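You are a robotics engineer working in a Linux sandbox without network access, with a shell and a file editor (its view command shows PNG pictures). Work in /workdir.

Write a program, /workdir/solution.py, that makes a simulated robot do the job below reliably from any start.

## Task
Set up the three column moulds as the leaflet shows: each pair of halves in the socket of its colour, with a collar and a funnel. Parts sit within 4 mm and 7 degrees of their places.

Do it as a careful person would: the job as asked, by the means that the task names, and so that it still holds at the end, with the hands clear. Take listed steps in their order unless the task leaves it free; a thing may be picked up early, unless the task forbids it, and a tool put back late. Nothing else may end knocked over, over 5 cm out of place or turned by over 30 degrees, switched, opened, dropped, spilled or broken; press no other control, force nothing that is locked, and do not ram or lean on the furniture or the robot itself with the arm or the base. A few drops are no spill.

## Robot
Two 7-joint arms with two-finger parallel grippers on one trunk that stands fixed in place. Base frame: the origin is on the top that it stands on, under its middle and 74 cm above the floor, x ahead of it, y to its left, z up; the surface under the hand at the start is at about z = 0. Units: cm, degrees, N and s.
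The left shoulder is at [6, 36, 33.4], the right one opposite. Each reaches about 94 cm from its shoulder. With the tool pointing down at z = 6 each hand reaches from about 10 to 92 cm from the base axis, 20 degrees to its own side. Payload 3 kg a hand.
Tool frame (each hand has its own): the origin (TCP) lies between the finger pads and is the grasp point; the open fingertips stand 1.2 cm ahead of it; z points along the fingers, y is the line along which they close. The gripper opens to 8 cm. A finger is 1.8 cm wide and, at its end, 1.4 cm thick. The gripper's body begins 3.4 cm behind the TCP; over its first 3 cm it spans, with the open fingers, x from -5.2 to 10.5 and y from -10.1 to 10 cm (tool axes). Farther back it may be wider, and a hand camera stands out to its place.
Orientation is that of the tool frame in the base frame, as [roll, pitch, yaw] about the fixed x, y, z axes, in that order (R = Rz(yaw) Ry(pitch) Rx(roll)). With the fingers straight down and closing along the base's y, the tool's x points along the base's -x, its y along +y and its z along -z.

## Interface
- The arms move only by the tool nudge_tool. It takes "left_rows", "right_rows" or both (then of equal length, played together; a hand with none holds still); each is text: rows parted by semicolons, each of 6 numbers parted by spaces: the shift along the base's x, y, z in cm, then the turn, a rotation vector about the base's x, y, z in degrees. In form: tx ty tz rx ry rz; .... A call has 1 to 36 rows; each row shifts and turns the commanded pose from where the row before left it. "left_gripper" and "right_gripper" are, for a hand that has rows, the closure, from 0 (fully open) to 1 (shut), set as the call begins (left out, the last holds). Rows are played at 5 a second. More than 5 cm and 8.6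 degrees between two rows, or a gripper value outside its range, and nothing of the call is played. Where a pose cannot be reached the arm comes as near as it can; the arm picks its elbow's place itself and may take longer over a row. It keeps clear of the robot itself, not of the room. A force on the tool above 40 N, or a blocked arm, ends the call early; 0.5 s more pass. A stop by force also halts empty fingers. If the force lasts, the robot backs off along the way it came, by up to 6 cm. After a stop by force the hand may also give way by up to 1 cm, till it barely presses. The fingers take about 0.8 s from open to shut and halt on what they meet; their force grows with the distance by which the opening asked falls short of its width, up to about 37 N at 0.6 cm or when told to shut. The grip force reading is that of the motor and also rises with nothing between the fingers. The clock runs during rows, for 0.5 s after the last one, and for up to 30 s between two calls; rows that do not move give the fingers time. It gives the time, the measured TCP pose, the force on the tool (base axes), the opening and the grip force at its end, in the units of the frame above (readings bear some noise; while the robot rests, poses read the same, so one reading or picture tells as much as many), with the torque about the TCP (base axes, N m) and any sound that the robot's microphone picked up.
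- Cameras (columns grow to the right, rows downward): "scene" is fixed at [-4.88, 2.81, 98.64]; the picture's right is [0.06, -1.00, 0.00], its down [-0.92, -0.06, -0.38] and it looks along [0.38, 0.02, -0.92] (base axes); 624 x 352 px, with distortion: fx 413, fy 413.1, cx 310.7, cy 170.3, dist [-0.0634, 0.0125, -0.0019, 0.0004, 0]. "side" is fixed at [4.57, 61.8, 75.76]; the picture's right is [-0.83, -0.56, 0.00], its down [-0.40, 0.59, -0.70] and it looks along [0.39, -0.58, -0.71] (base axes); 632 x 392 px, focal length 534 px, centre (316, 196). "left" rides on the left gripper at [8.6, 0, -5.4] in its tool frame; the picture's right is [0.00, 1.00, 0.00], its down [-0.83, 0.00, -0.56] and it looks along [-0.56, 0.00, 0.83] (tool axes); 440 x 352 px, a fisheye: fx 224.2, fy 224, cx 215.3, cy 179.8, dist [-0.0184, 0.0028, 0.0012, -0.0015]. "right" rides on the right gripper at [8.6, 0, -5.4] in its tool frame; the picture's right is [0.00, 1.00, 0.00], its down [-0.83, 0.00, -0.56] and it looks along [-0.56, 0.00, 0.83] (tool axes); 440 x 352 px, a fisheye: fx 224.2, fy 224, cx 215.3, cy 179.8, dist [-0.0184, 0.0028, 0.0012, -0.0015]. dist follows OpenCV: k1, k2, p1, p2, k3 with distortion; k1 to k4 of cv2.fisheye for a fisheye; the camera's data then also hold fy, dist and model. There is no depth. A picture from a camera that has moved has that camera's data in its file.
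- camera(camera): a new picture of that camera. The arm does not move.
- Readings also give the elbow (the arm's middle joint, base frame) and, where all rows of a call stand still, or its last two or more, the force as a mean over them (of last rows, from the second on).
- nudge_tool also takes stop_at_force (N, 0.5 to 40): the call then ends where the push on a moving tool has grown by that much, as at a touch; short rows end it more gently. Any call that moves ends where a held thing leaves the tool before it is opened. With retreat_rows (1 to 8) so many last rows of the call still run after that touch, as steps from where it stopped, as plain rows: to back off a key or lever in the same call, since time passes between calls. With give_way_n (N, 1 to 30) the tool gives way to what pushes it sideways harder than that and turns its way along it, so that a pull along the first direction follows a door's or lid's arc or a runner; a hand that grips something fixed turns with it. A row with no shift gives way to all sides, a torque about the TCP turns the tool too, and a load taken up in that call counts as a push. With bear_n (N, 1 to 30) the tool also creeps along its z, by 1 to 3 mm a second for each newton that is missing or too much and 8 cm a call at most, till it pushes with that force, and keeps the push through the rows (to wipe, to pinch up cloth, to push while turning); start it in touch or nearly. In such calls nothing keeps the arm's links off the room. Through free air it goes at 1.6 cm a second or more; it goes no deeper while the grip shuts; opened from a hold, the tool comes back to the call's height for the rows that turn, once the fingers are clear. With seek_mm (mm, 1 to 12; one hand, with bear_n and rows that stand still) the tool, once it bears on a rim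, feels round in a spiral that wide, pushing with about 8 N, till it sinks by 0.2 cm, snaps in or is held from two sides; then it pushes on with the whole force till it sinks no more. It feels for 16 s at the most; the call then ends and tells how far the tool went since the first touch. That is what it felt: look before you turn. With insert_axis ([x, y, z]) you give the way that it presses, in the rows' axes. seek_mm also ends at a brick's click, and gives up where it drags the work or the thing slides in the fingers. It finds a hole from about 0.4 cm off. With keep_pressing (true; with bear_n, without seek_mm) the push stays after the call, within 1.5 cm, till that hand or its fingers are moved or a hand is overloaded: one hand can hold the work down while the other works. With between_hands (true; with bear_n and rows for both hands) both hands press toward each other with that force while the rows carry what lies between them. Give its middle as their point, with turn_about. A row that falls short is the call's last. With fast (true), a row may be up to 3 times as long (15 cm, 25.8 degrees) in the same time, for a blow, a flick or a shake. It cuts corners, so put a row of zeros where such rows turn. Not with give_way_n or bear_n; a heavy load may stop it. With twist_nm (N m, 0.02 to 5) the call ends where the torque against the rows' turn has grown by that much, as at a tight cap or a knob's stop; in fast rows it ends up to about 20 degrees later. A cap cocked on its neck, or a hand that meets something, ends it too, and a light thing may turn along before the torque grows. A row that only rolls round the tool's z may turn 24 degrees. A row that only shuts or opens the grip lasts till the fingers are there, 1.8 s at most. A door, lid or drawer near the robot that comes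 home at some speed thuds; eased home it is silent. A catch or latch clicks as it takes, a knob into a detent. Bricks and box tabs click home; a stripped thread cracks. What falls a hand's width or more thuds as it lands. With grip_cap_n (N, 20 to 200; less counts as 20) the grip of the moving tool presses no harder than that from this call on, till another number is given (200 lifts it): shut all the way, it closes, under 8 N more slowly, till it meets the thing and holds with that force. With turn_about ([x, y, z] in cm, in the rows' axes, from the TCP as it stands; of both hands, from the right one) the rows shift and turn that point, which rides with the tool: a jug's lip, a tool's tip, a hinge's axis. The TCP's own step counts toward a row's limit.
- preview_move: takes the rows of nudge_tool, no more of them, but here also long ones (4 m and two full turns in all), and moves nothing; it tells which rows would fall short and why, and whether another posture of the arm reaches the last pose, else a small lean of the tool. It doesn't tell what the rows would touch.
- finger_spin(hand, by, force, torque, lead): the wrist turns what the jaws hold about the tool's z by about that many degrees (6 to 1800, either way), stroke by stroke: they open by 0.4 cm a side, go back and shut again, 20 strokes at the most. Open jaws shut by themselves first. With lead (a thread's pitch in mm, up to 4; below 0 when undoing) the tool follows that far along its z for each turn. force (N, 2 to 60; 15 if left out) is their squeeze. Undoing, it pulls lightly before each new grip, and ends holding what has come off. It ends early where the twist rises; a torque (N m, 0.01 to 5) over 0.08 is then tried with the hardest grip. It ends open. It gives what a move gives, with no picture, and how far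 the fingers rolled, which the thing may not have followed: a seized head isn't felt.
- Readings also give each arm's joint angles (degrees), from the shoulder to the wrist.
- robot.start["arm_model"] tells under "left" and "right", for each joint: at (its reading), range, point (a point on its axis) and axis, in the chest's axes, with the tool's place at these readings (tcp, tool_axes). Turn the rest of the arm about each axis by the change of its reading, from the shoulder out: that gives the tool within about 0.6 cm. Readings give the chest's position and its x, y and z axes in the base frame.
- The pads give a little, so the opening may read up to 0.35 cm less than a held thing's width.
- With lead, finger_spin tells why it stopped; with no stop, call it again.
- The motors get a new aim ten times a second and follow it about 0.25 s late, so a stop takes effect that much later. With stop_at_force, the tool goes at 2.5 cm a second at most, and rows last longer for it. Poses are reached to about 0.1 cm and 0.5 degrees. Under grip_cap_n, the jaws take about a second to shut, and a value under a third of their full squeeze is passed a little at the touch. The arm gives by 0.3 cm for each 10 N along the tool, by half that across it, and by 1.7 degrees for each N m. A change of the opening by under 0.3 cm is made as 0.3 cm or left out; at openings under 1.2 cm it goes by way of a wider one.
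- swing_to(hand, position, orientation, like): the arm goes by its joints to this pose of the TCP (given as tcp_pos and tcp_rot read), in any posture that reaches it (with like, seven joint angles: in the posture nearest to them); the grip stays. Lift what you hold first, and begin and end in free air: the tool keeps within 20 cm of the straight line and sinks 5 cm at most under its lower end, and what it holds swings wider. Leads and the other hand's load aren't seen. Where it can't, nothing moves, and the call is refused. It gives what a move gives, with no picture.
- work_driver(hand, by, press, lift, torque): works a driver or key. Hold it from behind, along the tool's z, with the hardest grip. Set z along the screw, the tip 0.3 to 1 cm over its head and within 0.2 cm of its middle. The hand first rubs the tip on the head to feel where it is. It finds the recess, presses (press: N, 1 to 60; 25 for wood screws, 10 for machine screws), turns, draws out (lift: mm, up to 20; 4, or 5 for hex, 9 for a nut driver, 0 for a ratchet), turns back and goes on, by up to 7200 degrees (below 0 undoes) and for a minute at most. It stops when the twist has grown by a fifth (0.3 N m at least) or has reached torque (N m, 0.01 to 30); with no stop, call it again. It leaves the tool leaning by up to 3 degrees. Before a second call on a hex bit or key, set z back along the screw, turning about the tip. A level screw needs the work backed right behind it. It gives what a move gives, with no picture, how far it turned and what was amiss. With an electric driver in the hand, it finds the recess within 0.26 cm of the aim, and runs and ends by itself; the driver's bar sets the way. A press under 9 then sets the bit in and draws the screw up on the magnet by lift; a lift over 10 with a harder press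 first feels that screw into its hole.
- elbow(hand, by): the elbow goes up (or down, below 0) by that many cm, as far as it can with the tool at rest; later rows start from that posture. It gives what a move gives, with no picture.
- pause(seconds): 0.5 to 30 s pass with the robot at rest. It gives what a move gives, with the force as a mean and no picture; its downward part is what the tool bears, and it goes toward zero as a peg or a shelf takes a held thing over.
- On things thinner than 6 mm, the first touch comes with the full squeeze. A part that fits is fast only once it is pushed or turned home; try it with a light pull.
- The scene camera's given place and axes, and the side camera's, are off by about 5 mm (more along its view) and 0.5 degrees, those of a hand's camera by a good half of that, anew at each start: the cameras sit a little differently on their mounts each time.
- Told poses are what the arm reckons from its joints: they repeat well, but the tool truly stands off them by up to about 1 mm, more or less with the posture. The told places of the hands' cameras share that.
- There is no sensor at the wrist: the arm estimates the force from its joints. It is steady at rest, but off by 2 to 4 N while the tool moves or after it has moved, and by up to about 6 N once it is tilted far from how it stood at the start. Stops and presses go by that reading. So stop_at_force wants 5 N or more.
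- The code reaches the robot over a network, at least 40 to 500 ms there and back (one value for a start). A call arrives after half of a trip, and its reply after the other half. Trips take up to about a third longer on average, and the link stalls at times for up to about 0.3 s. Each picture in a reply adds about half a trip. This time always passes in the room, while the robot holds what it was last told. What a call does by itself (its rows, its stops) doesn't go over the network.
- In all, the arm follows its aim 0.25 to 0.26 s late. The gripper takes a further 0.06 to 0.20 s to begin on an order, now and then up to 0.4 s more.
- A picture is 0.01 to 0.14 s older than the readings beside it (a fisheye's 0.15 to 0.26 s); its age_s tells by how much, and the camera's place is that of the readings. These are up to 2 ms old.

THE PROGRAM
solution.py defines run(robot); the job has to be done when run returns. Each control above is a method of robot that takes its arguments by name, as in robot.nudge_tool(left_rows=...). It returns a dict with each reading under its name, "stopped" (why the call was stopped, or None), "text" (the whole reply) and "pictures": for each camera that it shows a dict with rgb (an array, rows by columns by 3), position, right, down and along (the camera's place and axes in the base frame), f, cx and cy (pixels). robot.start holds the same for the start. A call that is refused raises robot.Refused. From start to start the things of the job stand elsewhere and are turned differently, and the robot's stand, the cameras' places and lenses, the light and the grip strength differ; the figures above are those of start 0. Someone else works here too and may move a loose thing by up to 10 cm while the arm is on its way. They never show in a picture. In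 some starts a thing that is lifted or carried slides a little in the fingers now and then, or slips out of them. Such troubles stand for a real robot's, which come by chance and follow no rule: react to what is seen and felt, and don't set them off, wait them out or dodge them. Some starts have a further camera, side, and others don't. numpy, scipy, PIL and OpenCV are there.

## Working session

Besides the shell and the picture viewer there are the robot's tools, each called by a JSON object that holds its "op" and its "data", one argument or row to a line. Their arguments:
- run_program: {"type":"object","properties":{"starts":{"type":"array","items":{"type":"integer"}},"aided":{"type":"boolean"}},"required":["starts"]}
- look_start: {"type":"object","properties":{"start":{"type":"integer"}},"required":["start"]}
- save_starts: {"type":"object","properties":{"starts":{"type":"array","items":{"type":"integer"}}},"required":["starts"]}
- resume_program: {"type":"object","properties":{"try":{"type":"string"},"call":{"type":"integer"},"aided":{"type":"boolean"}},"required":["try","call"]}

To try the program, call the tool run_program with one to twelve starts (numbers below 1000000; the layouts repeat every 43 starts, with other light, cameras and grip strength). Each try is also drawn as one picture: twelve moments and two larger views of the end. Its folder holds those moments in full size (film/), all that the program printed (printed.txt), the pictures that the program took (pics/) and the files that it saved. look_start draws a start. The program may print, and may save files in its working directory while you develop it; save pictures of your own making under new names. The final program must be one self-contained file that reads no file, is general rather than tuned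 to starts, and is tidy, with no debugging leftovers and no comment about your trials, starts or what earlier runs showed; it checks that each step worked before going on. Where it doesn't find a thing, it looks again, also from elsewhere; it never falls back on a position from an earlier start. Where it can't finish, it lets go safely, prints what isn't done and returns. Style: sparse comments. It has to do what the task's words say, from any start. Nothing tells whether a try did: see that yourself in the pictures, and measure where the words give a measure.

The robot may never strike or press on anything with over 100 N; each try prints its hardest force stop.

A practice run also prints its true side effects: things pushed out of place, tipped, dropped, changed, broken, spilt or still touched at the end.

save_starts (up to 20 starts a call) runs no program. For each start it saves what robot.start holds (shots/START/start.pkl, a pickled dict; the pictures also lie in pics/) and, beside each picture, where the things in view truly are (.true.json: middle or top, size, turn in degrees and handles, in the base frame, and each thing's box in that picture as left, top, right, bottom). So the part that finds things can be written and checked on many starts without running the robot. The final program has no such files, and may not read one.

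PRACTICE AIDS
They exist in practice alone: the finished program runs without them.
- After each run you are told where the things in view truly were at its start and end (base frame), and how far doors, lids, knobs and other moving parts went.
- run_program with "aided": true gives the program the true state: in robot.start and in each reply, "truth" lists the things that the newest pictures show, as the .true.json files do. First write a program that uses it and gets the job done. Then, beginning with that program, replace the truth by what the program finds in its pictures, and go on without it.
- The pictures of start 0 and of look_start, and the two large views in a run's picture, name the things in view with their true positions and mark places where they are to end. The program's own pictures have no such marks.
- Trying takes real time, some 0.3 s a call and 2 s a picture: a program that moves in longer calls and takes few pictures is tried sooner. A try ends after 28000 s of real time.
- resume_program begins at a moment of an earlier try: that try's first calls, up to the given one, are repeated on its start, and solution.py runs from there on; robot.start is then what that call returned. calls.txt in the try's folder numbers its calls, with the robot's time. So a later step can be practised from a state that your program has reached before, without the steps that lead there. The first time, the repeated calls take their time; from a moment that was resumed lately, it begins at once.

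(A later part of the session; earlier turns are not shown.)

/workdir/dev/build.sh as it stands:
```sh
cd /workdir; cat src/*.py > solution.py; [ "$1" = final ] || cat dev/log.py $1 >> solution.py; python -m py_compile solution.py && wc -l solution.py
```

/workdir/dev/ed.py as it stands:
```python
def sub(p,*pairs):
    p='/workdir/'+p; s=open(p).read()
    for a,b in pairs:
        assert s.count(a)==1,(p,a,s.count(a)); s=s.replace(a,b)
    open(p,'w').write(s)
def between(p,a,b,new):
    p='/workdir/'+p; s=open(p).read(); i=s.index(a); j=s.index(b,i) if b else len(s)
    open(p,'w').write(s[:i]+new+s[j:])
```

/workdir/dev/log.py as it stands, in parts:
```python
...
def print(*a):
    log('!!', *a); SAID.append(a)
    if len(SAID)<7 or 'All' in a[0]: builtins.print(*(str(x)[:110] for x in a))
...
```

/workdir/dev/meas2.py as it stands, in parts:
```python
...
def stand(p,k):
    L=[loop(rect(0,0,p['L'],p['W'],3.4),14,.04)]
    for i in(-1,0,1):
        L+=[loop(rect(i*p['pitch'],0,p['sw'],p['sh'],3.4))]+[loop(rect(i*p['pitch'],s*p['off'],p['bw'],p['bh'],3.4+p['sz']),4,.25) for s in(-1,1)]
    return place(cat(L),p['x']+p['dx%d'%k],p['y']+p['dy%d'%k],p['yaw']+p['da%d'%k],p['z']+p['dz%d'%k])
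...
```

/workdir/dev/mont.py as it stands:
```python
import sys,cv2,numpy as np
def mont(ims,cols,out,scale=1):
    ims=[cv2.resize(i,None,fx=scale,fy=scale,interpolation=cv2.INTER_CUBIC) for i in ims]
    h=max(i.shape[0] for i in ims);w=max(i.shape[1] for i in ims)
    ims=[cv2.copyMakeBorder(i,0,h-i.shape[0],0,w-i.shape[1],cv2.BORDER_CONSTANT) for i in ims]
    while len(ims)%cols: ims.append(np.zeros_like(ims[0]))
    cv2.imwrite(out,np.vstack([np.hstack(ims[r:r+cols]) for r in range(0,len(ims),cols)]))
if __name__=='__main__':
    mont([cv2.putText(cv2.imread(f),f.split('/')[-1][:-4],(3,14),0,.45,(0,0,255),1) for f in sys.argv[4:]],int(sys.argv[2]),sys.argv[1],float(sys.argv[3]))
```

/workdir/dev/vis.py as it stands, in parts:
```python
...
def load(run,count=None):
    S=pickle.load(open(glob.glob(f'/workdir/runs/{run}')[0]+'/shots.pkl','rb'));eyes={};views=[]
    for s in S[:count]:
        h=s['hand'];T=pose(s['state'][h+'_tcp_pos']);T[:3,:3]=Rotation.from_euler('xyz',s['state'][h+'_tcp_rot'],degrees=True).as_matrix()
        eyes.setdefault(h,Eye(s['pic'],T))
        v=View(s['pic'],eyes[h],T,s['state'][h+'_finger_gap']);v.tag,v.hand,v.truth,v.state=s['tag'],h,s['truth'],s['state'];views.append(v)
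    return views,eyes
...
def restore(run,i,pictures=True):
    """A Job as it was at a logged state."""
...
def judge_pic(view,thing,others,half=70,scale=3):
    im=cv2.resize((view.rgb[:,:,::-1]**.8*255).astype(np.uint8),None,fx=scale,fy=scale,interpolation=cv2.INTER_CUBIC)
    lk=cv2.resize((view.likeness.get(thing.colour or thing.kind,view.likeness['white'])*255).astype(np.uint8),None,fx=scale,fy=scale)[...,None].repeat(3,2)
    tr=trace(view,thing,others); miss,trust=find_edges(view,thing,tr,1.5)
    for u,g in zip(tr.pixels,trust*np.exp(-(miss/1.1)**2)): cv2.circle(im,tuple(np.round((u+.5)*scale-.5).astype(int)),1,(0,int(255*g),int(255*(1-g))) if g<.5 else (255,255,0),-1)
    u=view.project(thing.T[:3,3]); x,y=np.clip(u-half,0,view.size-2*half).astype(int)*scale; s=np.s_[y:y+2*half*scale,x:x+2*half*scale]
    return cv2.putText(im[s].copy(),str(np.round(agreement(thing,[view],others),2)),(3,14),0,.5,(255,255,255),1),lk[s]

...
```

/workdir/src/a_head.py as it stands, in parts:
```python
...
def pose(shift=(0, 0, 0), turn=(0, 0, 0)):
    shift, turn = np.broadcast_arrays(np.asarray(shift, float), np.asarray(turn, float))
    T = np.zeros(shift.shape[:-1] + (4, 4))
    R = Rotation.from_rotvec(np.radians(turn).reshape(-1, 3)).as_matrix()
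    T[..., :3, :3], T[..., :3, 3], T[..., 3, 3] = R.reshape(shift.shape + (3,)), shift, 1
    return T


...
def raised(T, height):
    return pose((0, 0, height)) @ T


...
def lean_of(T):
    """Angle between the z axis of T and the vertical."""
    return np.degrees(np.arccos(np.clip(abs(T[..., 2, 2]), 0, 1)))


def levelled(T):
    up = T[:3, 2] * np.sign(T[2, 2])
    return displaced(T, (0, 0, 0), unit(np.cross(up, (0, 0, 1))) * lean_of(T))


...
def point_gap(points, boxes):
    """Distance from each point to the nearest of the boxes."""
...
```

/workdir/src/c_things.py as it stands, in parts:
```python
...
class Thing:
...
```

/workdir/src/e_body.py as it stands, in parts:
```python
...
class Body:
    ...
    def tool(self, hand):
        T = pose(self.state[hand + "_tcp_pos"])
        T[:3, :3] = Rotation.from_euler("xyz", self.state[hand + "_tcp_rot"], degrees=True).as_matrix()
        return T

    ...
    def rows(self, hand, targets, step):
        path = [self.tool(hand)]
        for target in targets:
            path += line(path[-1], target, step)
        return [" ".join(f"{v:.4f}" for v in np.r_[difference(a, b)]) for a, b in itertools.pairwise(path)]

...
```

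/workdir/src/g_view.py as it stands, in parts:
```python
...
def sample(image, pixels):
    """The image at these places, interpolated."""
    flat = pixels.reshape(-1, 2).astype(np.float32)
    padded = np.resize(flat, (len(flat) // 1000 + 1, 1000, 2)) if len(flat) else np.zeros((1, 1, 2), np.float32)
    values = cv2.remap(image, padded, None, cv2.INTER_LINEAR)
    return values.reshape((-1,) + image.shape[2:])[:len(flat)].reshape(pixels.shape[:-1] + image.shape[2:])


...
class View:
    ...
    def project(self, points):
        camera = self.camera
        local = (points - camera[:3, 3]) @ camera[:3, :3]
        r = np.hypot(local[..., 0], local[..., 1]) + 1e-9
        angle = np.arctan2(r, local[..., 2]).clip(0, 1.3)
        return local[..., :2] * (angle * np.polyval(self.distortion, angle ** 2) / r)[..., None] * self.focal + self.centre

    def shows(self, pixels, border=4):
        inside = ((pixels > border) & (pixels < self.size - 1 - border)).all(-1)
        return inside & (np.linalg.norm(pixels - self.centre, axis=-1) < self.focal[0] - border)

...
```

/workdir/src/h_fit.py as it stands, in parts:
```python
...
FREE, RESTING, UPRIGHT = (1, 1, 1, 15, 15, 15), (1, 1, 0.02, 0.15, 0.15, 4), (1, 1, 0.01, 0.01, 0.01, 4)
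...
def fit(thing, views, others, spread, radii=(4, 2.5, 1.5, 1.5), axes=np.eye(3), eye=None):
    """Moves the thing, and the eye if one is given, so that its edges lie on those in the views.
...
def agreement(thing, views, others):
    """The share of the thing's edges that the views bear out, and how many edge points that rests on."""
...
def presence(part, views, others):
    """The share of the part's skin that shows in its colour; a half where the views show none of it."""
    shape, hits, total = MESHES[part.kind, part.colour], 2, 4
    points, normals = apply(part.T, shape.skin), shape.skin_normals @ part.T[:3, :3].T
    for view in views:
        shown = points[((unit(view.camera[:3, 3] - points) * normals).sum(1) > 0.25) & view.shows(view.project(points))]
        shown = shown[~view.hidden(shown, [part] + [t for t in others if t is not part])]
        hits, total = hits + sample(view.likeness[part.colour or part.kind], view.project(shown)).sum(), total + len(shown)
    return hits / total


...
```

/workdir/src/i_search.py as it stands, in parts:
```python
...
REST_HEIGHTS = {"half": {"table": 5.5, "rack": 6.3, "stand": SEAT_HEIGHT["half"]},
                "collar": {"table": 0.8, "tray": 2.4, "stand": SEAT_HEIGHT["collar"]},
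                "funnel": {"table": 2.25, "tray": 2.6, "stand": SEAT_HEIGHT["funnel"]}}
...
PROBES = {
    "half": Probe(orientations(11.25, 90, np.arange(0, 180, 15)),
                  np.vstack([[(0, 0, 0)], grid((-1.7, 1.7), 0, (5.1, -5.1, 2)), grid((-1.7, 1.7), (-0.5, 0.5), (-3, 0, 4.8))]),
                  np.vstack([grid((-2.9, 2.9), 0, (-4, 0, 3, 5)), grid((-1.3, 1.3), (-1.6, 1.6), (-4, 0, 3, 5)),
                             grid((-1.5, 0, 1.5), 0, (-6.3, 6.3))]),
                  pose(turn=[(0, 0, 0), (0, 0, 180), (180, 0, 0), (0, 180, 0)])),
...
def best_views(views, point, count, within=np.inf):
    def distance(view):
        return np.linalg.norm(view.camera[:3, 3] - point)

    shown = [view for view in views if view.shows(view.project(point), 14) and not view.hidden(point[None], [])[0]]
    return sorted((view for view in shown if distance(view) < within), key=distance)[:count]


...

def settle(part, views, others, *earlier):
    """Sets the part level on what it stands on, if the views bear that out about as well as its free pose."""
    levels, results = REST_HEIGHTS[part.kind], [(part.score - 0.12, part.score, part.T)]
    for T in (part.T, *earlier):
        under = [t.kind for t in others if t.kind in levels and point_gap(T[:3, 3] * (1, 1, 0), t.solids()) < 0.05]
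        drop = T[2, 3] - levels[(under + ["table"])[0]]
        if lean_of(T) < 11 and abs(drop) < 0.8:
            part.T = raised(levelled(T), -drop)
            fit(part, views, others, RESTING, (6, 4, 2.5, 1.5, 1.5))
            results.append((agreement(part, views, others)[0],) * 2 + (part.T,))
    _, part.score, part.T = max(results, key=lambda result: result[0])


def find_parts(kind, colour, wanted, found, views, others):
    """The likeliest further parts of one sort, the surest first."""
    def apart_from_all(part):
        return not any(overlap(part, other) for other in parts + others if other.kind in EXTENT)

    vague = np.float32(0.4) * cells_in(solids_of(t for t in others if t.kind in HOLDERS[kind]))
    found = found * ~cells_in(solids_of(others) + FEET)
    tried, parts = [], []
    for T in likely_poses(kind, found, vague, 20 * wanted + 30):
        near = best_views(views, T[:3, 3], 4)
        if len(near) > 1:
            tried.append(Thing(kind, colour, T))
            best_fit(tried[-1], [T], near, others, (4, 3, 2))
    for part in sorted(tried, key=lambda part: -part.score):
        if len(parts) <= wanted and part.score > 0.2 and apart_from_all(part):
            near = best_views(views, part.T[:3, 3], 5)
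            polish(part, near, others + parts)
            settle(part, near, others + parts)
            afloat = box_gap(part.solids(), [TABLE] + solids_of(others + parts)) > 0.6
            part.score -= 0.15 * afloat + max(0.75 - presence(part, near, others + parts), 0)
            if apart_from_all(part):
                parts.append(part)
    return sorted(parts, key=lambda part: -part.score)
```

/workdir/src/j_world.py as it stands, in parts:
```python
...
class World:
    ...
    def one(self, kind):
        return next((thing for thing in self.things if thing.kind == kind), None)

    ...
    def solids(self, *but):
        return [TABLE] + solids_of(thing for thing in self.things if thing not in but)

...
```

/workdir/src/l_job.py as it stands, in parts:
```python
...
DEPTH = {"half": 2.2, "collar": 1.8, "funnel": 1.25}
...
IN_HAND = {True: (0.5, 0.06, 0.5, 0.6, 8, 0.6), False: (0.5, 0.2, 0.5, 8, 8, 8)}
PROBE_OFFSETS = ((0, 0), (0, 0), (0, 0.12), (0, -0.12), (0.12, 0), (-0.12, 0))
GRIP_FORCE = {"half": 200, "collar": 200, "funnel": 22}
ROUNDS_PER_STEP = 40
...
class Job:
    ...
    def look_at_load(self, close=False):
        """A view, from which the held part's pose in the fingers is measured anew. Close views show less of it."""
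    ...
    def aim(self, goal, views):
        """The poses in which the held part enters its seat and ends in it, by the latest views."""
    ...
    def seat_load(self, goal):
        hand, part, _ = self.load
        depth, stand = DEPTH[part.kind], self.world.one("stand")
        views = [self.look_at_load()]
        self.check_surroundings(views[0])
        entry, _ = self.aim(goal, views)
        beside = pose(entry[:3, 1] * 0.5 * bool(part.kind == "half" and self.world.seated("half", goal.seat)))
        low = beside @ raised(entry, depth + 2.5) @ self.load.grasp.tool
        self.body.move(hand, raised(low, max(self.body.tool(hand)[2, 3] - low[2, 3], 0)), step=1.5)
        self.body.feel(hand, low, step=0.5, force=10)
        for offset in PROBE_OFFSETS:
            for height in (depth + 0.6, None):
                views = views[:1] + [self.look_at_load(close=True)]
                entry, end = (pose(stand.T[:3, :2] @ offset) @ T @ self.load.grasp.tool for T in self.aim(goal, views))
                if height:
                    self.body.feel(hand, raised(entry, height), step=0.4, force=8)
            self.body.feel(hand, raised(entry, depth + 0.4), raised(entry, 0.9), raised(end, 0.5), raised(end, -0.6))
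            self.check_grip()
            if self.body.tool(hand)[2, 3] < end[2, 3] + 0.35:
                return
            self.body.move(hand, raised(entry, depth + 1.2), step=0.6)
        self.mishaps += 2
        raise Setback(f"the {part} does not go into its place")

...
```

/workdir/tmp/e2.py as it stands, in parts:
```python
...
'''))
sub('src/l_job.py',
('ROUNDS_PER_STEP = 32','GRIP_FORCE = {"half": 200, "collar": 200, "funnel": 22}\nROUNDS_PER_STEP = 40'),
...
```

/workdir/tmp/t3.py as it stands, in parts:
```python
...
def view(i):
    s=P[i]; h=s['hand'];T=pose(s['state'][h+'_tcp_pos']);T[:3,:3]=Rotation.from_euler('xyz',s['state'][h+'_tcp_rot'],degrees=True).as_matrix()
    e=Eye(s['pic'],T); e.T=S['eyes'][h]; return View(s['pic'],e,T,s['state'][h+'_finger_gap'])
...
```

View /workdir/tmp/a.png

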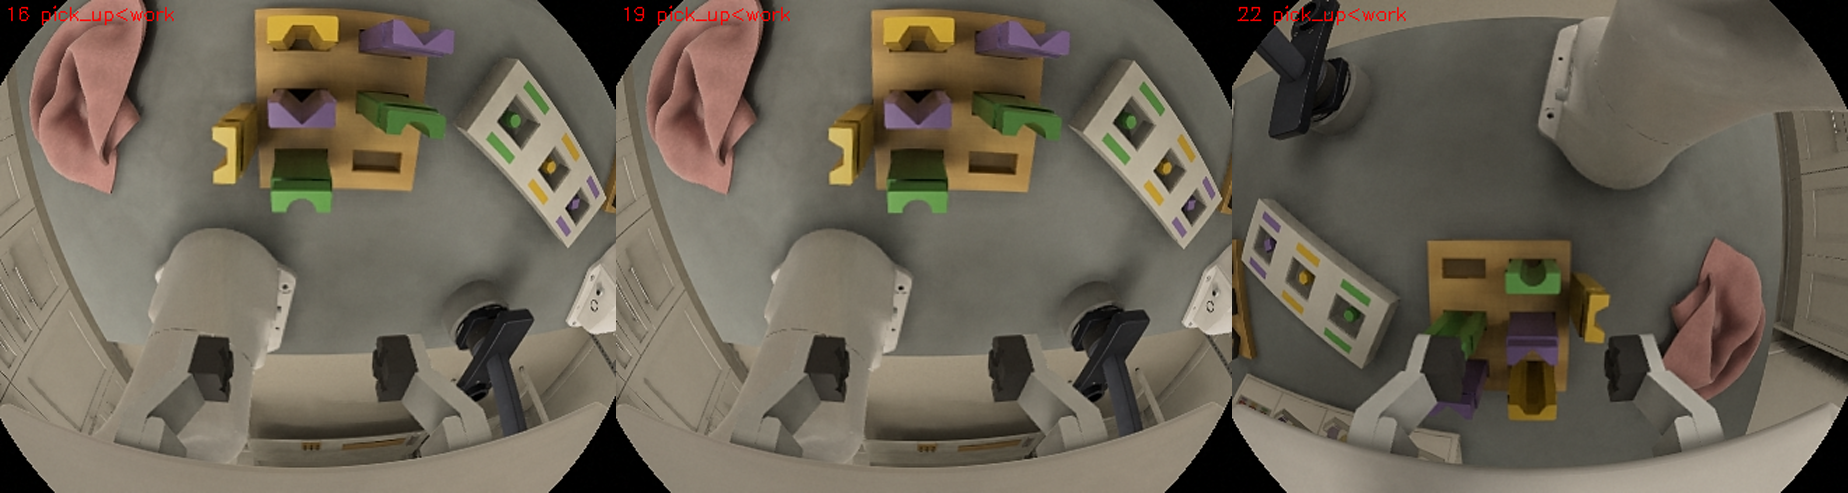

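```bash
cd /workdir && grep -n "^PICK\|^GOAL\|green half\|^!!" runs/026_start238/log.txt | sed -n 1,48p | cut -c1-150; cat > tmp/r4.py <<'E'
import sys; sys.path.insert(0,'dev')
from vis import *
job,views,S=restore('026_start238',0)
v=views[16]; w=job.world
for p in [(215,113),(215,120),(215,130),(215,140),(280,80),(295,83)]:
    print(p,(v.rgb[p[1],p[0]]*255).round(),{k:round(float(x[p[1],p[0]]),2) for k,x in v.likeness.items() if x[p[1],p[0]]>.05})
rgb=cv2.GaussianBlur(v.rgb,(0,0),.6); some = rgb[::4, ::4].reshape(-1, 3)
grey = np.median(some[(some.min(1) > 0.72 * some.max(1)) & (some.min(1) > 0.15)], 0); print(grey*255)
g=[t for t in w.things if t.colour=='green']
print([presence(t,[v],w.things) for t in g])
t=g[0]; near=best_views(views[:16],t.T[:3,3],5); rows=[]
for T in (t.T,pose((27.5,18.9,6.3),(0,0,-90))):
    u=Thing('half','green',T); o=[x for x in w.things if x is not t]; fit(u,near,o,RESTING); print(agreement(u,near,o))
    rows.append(np.hstack([judge_pic(x,u,o,40,4)[0] for x in near]))
rows.append(np.hstack([judge_pic(x,u,o,40,4)[1] for x in near]))
cv2.imwrite('tmp/a.png',np.vstack(rows))
E
python tmp/r4.py
```

```text
24:      green half [27.46 18.99  6.3 ] yaw 89.9 tilt 180.0 s0.61 
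25:      green half [21.84 26.11  6.3 ] yaw -89.8 tilt 0.0 s0.58 
37:PICK ('half', 'green') right green half [21.84 26.11  6.3 ] yaw -89.8 tilt 0.0 s0.58  w 4.0 at [0.   0.2  5.25] lean 0.0 0.0 4.3s
40:    follow 1  green half [21.87 26.14  6.3 ] yaw -90.0 tilt 0.0 s0.64  ERR [-0.03  0.04 -0.  ] y-0.0 true tilt 0
41:!! Setback: the green half is not where it was
51:    follow 2  green half [27.59 19.07  5.71] yaw 90.2 tilt 176.0 s0.58  ERR [ 0.09  0.17 -0.59] y-179.8 true tilt 0
57:      green half [27.59 19.07  5.71] yaw 90.2 tilt 176.0 s0.58 
68:      green half [21.85 26.12  6.3 ] yaw -89.8 tilt 0.0 s0.48 
70:PICK ('half', 'green') right green half [21.85 26.12  6.3 ] yaw -89.8 tilt 0.0 s0.48  w 4.0 at [0.   0.2  5.25] lean 0.0 0.0 4.6s
73:    follow 1  green half [21.87 26.11  6.3 ] yaw -89.7 tilt 0.0 s0.65  ERR [-0.03  0.01 -0.  ] y0.3 true tilt 0
74:!! Setback: the green half is not where it was
84:    follow 2  green half [27.63 19.11  5.78] yaw 90.4 tilt 175.5 s0.53  ERR [ 0.13  0.21 -0.52] y-179.6 true tilt 0
90:      green half [27.63 19.11  5.78] yaw 90.4 tilt 175.5 s0.53 
101:      green half [21.87 26.13  6.3 ] yaw -89.8 tilt 0.0 s0.53 
103:PICK ('half', 'green') right green half [21.87 26.13  6.3 ] yaw -89.8 tilt 0.0 s0.53  w 4.0 at [0.   0.55 5.54] lean 30.0 30.0 3.2s
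106:    follow 1  green half [22.73 26.14  6.38] yaw -89.9 tilt 9.2 s0.70  ERR [0.83 0.04 0.08] y0.1 true tilt 0
108:    follow 2  green half [21.88 26.12  6.3 ] yaw -89.9 tilt 0.0 s0.67  ERR [-0.02  0.02 -0.  ] y0.1 true tilt 0
112:    held green half [21.87 26.1  19.92] yaw -89.9 tilt 0.3 s0.64  grasp [0.02 0.56 5.62] ERR [-0.03 -0.   -0.08] y0.1 true tilt 0
114:GOAL green [28.75  3.49  6.69] tilt 0.0 lean 30.0 0.0s
116:    held green half [28.74  3.48 19.99] yaw -120.3 tilt 0.1 s0.70  grasp [0.03 0.55 5.61] ERR [ 0.04 -0.02 -0.11] y-0.3 true tilt 0
121:    held green half [28.86  3.44 11.35] yaw -120.7 tilt 0.1 s0.75  grasp [0.03 0.55 5.61] ERR [ 0.06  0.04 -0.05] y0.3 true tilt 0
126:    held green half [28.8   3.4   9.54] yaw -120.2 tilt 0.0 s0.73  grasp [0.03 0.55 5.61] ERR [ 0.    0.   -0.06] y-0.2 true tilt 0
134:    follow 2  green half [28.8   3.51  6.7 ] yaw -120.9 tilt 0.0 s0.63 green ERR [-0.    0.01 -0.  ] y0.1 true tilt 0
136:PICK ('half', 'green') right green half [27.63 19.11  5.78] yaw 90.4 tilt 175.5 s0.53  w 4.448461255911048 at [ 0.02 -0.17 -5.45] lean 4.0 0.0 31.
139:    follow 1  green half [27.37 18.92  5.32] yaw 90.3 tilt 175.3 s0.72  ERR [-0.13  0.02 -0.98] y-179.7 true tilt 0
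141:    follow 2  green half [27.52 18.93  5.49] yaw 89.9 tilt 178.2 s0.65  ERR [ 0.02  0.03 -0.81] y179.9 true tilt 0
145:    held green half [27.57 18.89 21.13] yaw 90.1 tilt 179.9 s0.62  grasp [ 0.04 -0.   -4.82] ERR [ 0.07 -0.01 -0.17] y-179.9 true tilt 0
147:GOAL None [36.   -8.    5.52] tilt 2.0 lean 8.0 4.7s
149:    held green half [35.95 -7.85 20.39] yaw 89.9 tilt 178.0 s0.61  grasp [ 0.03 -0.02 -4.82] ERR [ 0.05  0.05 -0.21] y179.9 true tilt 2
154:    follow 2  green half [35.8  -7.96  5.49] yaw -89.8 tilt 0.0 s0.71  ERR [-0.    0.04 -0.01] y0.2 true tilt 0
156:PICK ('half', 'green') left green half [35.8  -7.96  5.49] yaw -89.8 tilt 0.0 s0.71  w 4.4 at [0.   0.55 3.2 ] lean 0.0 0.0 3.3s
159:    follow 1  green half [35.8  -7.94  5.5 ] yaw -89.5 tilt 0.0 s0.72  ERR [-0.    0.06 -0.  ] y0.5 true tilt 0
161:    follow 2  green half [35.78 -7.94  5.49] yaw -89.6 tilt 0.0 s0.73  ERR [-0.02  0.06 -0.01] y0.4 true tilt 0
165:    held green half [35.59 -7.92 20.23] yaw -90.0 tilt 0.9 s0.85  grasp [0.   0.79 3.32] ERR [-0.21 -0.02 -0.17] y-0.0 true tilt 0
167:GOAL green [27.21  4.38  6.7 ] tilt 0.0 lean 1.0 0.1s
169:    held green half [27.19  4.37 20.4 ] yaw 59.2 tilt 0.2 s0.81  grasp [0.01 0.81 3.31] ERR [ 0.19 -0.13 -0.1 ] y0.2 true tilt 1
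171:    track 1  green half [28.78  3.54  6.7 ] yaw -120.9 tilt 0.0 s0.63 green [ 0.61 76.59] ERR [-0.02  0.04 -0.  ] y0.1 true tilt 0
175:    held green half [26.73  4.69 11.41] yaw 59.7 tilt 0.3 s0.83  grasp [0.01 0.81 3.31] ERR [ 0.13 -0.11 -0.09] y-0.3 true tilt 1
177:    track 2  green half [28.78  3.54  6.69] yaw -120.9 tilt 0.0 s0.63 green [ 0.61 76.56] ERR [-0.02  0.04 -0.01] y0.1 true tilt 0
181:    held green half [27.15  4.46  9.5 ] yaw 59.7 tilt 0.3 s0.81  grasp [0.01 0.81 3.31] ERR [ 0.15 -0.04 -0.1 ] y-0.3 true tilt 1
183:    track 2  green half [28.78  3.54  6.69] yaw -120.9 tilt 0.0 s0.63 green [ 0.61 76.55] ERR [-0.02  0.04 -0.01] y0.1 true tilt 0
190:    follow 2  green half [27.29  4.44  6.69] yaw 58.7 tilt 0.0 s0.69 green ERR [ 0.09  0.04 -0.01] y-0.3 true tilt 0
192:PICK ('half', 'yellow') right yellow half [24.81 31.12  5.5 ] yaw 175.2 tilt 0.0 s0.71  w 1.6 at [ 1.5  -0.1   5.39] lean 10.0 10.0 3.8s
203:GOAL yellow [24.46 -3.8   6.68] tilt 0.0 lean 10.0 0.0s
225:PICK ('half', 'yellow') right yellow half [33.07 26.13  6.3 ] yaw -90.5 tilt 0.0 s0.68  w 4.0 at [0.   0.2  5.25] lean 0.0 0.0 1.7s
236:GOAL yellow [22.89 -2.95  6.69] tilt 0.0 lean 0.0 0.0s
261:PICK ('half', 'purple') right purple half [27.47 26.13  6.3 ] yaw 89.6 tilt 0.0 s0.66  w 4.0 at [0.   0.2  5.25] lean 0.0 0.0 2.4s
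272:GOAL purple [ 18.56 -10.25   6.69] tilt 0.0 lean 1.0 0.0s
(215, 113) [43. 42. 17.] {'dark': 1.0, 'collar': 1.0}
(215, 120) [46. 49. 20.] {'green': 0.26, 'dark': 0.74, 'collar': 0.74}
(215, 130) [52. 73. 34.] {'green': 1.0}
(215, 140) [114. 162.  90.] {'green': 1.0}
(280, 80) [ 75. 117.  55.] {'green': 1.0}
(295, 83) [ 74. 115.  55.] {'green': 1.0}
[123.36 118.77 106.36]
[np.float32(0.80351895), np.float32(0.31911403)]
(np.float64(0.5773683005159544), np.float64(314.1871308389997))
(np.float64(0.6732439529586567), np.float64(360.67227662941025))
```

View /workdir/tmp/a.png

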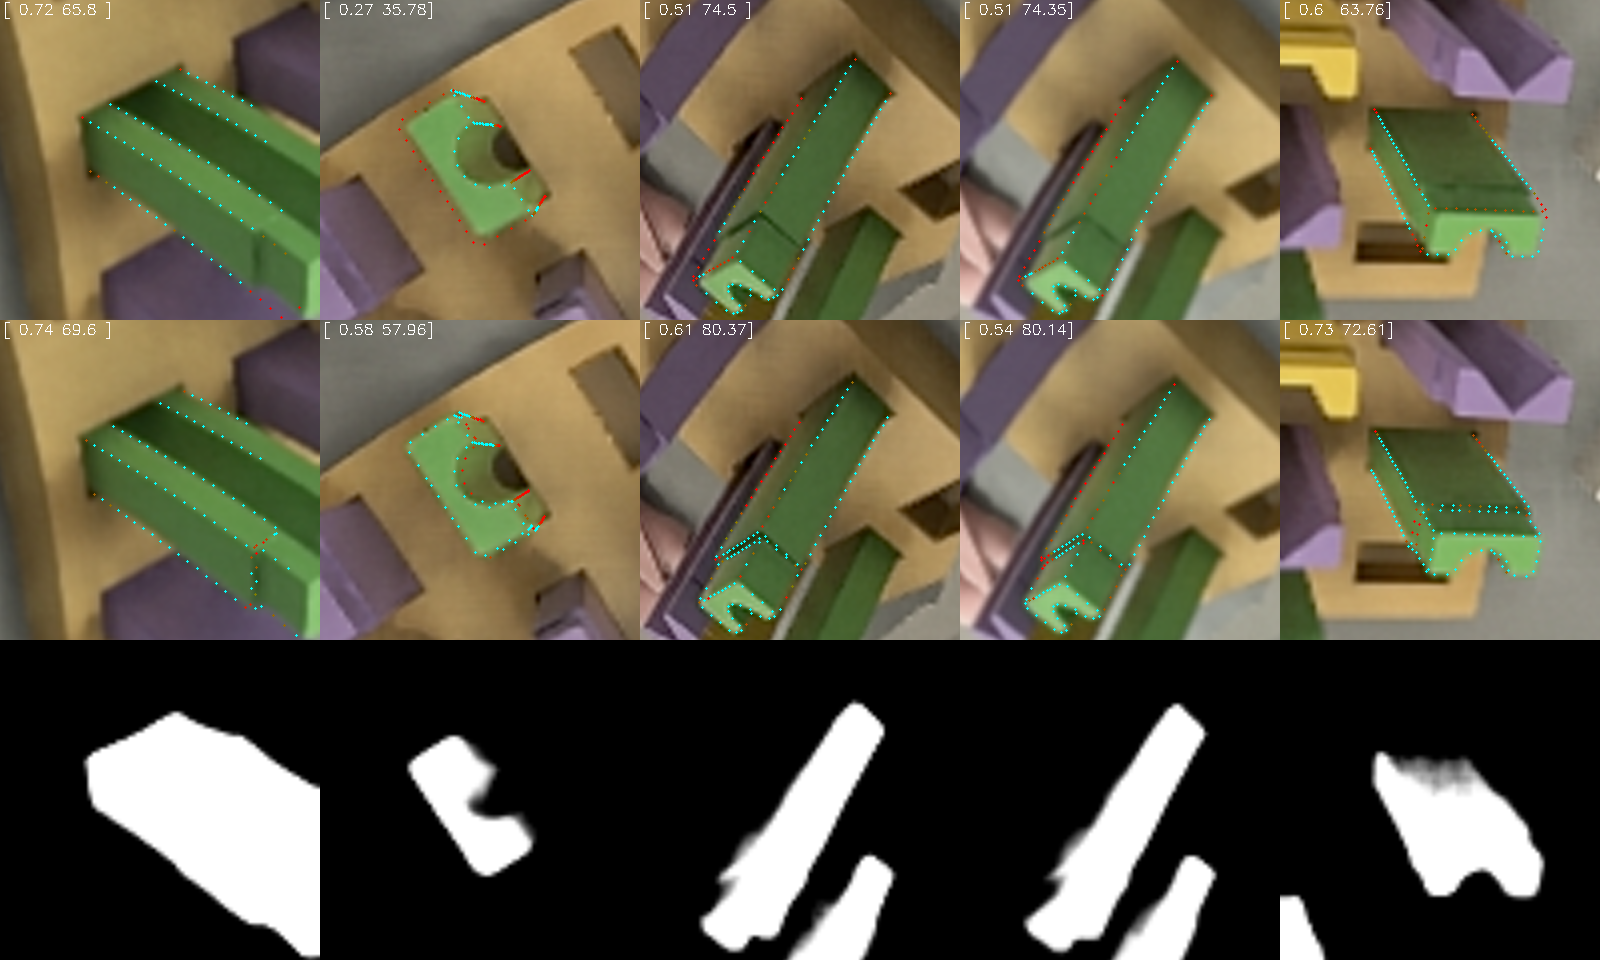

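```bash
cd /workdir && python - <<'E'
import sys; sys.path.insert(0,'dev')
from ed import *
between('src/i_search.py','def settle(','def find_parts(','''def settle(part, views, others, *earlier):
    """Sets the part level on what it stands on, if the views bear that out about as well as its free pose."""
    levels, results = REST_HEIGHTS[part.kind], [(part.score - 0.12, part.score, part.T)]
    starts = [(T, 0.8) for T in (part.T, *earlier)]
    if part.kind == "half" and part.T[2, 2] < 0:
        starts += [(part.T @ other_way_up, 1.5) for other_way_up in PROBES["half"].twins[2:]]
    for T, most in starts:
        under = [t.kind for t in others if t.kind in levels and point_gap(T[:3, 3] * (1, 1, 0), t.solids()) < 0.05]
        drop = T[2, 3] - levels[(under + ["table"])[0]]
        if lean_of(T) < 11 and abs(drop) < most:
            part.T = raised(levelled(T), -drop)
            fit(part, views, others, RESTING, (6, 4, 2.5, 1.5, 1.5))
            score = agreement(part, views, others)[0]
            results.append((score - 0.05 * (part.kind == "half" and T[2, 2] < 0), score, part.T))
    _, part.score, part.T = max(results, key=lambda result: result[0])


''')
sub('src/h_fit.py',
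 ('''        hits, total = hits + sample(view.likeness[part.colour or part.kind], view.project(shown)).sum(), total + len(shown)
''','''        own, dark = (sample(view.likeness[name], view.project(shown)) for name in (part.colour or part.kind, "dark"))
        hits, total = hits + own.sum(), total + np.maximum(own, 1 - 0.7 * dark).sum()
'''),
 ('''"""The share of the part's skin that shows in its colour; a half where the views show none of it."""''',
  '''"""The share of the part's skin that shows in its colour, deep shade counting less; 0.5 if none of it shows."""'''))
E
cat >> tmp/r4.py <<'E'
t.score=agreement(t,near,w.things)[0]; settle(t,near,w.things); print(t.T.round(2),t.score)
E
python tmp/r4.py | tail -8; cat tmp/st.py; python tmp/st.py 022 023 026
```

```text
[123.36 118.77 106.36]
[np.float32(0.81941545), np.float32(0.5225745)]
(np.float64(0.5773683005159544), np.float64(314.1871308389997))
(np.float64(0.6732439529586567), np.float64(360.67227662941025))
[[-0.    1.   -0.   27.46]
 [-1.   -0.   -0.   18.98]
 [-0.    0.    1.    6.29]
 [ 0.    0.    0.    1.  ]] 0.6737465493893371
import glob,re,pickle,sys,numpy as np,collections
res=collections.defaultdict(list)
for d in sorted(sum((glob.glob(f'runs/{p}_*') for p in sys.argv[1:]),[])):
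    try: L=open(d+'/log.txt').read().split('\n'); S=pickle.load(open(d+'/states.pkl','rb'))
    except Exception: continue
    st=None
    for i,l in enumerate(L):
        if l.startswith('state '): st=int(l.split()[1])
        if l.startswith('GOAL') and not l.startswith('GOAL None'):
            s=S[st]; kind=s['load'][1][0]; tool=s['load'][2][1]; col=l.split()[1]
            second=kind=='half' and any(t[0]=='half' and t[3]==col for t in s['things'])
            j=i+1; n=0; ok=False; feels=0
            while j<len(L) and not L[j].startswith(('state','!!')):
                if L[j].startswith('  feel'): feels+=1
                if L[j].startswith('  grip'): ok=True; break
                j+=1
            if feels<3: continue
            cam=tool[:3,3]+tool[:3,0]*8.6
            side='' if kind!='half' else 'groove' if cam[1]<-4 else 'back' if cam[1]>4 else 'side'
            res[kind,second,side].append((feels-1)//2 if ok else 9)
for k,v in sorted(res.items()): print(k,sorted(collections.Counter(v).items()))
('collar', False, '') [(1, 51)]
('funnel', False, '') [(1, 50), (9, 1)]
('half', False, 'back') [(1, 18), (2, 1)]
('half', False, 'groove') [(1, 30)]
('half', False, 'side') [(1, 2), (9, 1)]
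('half', True, 'back') [(1, 28), (2, 6), (3, 1)]
('half', True, 'groove') [(1, 16)]
```

```bash
cd /workdir && python - <<'E'
import sys; sys.path.insert(0,'dev')
from ed import *
sub('src/l_job.py',
 ('''PROBE_OFFSETS = ((0, 0), (0, 0), (0, 0.12), (0, -0.12), (0.12, 0), (-0.12, 0))
''','''# Where a seat is felt for: across the fingers' closing line, where a part can slide and swing, and along it.
PROBE_OFFSETS = ((0, 0), (0, 0), (0.15, 0), (-0.15, 0), (0, 0.12), (0, -0.12), (0.32, 0), (-0.32, 0))
'''),
 ('''        depth, stand = DEPTH[part.kind], self.world.one("stand")
        views = [self.look_at_load()]
''','''        depth, closing = DEPTH[part.kind], self.body.tool(hand)[:3, 1]
        views = [self.look_at_load()]
'''),
 ('''        for offset in PROBE_OFFSETS:
''','''        for offset in pose(PROBE_OFFSETS @ np.array([np.cross(closing, (0, 0, 1)), closing])):
'''),
 ('''(pose(stand.T[:3, :2] @ offset) @ T @ self.load.grasp.tool for T in self.aim(goal, views))''','''(offset @ T @ self.load.grasp.tool for T in self.aim(goal, views))'''))
E
sed -n 1,75p src/a_head.py; grep -h "^!! Setback" runs/02[2-6]_*/log.txt | cut -c1-90 | sort | uniq -c | sort -rn
```

```text
"""Sets up three column moulds: the pairs of halves in their sockets, then the collars, then the funnels.

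Lengths are in cm, angles in degrees, poses are 4 x 4 matrices in the base frame.
"""
import copy
import heapq
import itertools
from collections import Counter, namedtuple

import cv2
import numpy as np
from scipy.ndimage import uniform_filter
from scipy.spatial.transform import Rotation

HANDS = ("left", "right")
COLOURS = ("green", "yellow", "purple")


class Setback(Exception):
    """A step did not work out; it is worth looking again and retrying."""


# ---------------------------------------------------------------- geometry

def pose(shift=(0, 0, 0), turn=(0, 0, 0)):
    shift, turn = np.broadcast_arrays(np.asarray(shift, float), np.asarray(turn, float))
    T = np.zeros(shift.shape[:-1] + (4, 4))
    R = Rotation.from_rotvec(np.radians(turn).reshape(-1, 3)).as_matrix()
    T[..., :3, :3], T[..., :3, 3], T[..., 3, 3] = R.reshape(shift.shape + (3,)), shift, 1
    return T


def spin(axis, angle):
    return pose(turn=np.multiply.outer(angle, np.eye(3)["xyz".index(axis)]))


def raised(T, height):
    return pose((0, 0, height)) @ T


def apply(T, points):
    return points @ np.swapaxes(T[..., :3, :3], -1, -2) + T[..., None, :3, 3]


def unit(v):
    return v / (np.linalg.norm(v, axis=-1, keepdims=True) + 1e-12)


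def difference(A, B):
    """The shift and the turn (base axes) that take A to B."""
    R = B[..., :3, :3] @ np.swapaxes(A[..., :3, :3], -1, -2)
    turn = Rotation.from_matrix(R.reshape(-1, 3, 3)).as_rotvec(degrees=True).reshape(R.shape[:-1])
    return B[..., :3, 3] - A[..., :3, 3], turn


def apart(A, B):
    shift, turn = difference(A, B)
    return np.linalg.norm(shift, axis=-1), np.linalg.norm(turn, axis=-1)


def displaced(T, shift, turn=(0, 0, 0)):
    """T shifted, and turned about its own origin, in base axes."""
    out = pose(turn=turn) @ T
    out[..., :3, 3] = T[..., :3, 3]
    return pose(shift) @ out


def line(A, B, step=3.0):
    shift, turn = difference(A, B)
    count = int(max(np.linalg.norm(shift), np.linalg.norm(turn) / 3) / step) + 1
    t = np.arange(1, count + 1)[:, None] / count
    return list(displaced(A, t * shift, t * turn))


def lean_of(T):
     20 !! Setback: no clear way for the right arm
     14 !! Setback: the funnel is not where it was
      4 !! Setback: the left hand did not get there: it fell short
      3 !! Setback: the green half is not where it was
      3 !! Setback: the collar is not where it was
      2 !! Setback: the yellow socket is not as it was
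      2 !! Setback: the purple socket is not as it was
      1 !! Setback: the purple half does not go into its place
      1 !! Setback: the left hand did not get there: stopped in row 4 (left hand): the held thing 
      1 !! Setback: the funnel does not go into its place
      1 !! Setback: the fingers did not shut on the funnel
      1 !! Setback: the fingers did not get round the funnel
      1 !! Setback: the fingers did not get round the collar
      1 !! Setback: no funnel is to be seen for the purple column
      1 !! Setback: no clear way for the left arm
```

```bash
cd /workdir && sh dev/build.sh
```

```text
2044 solution.py
```

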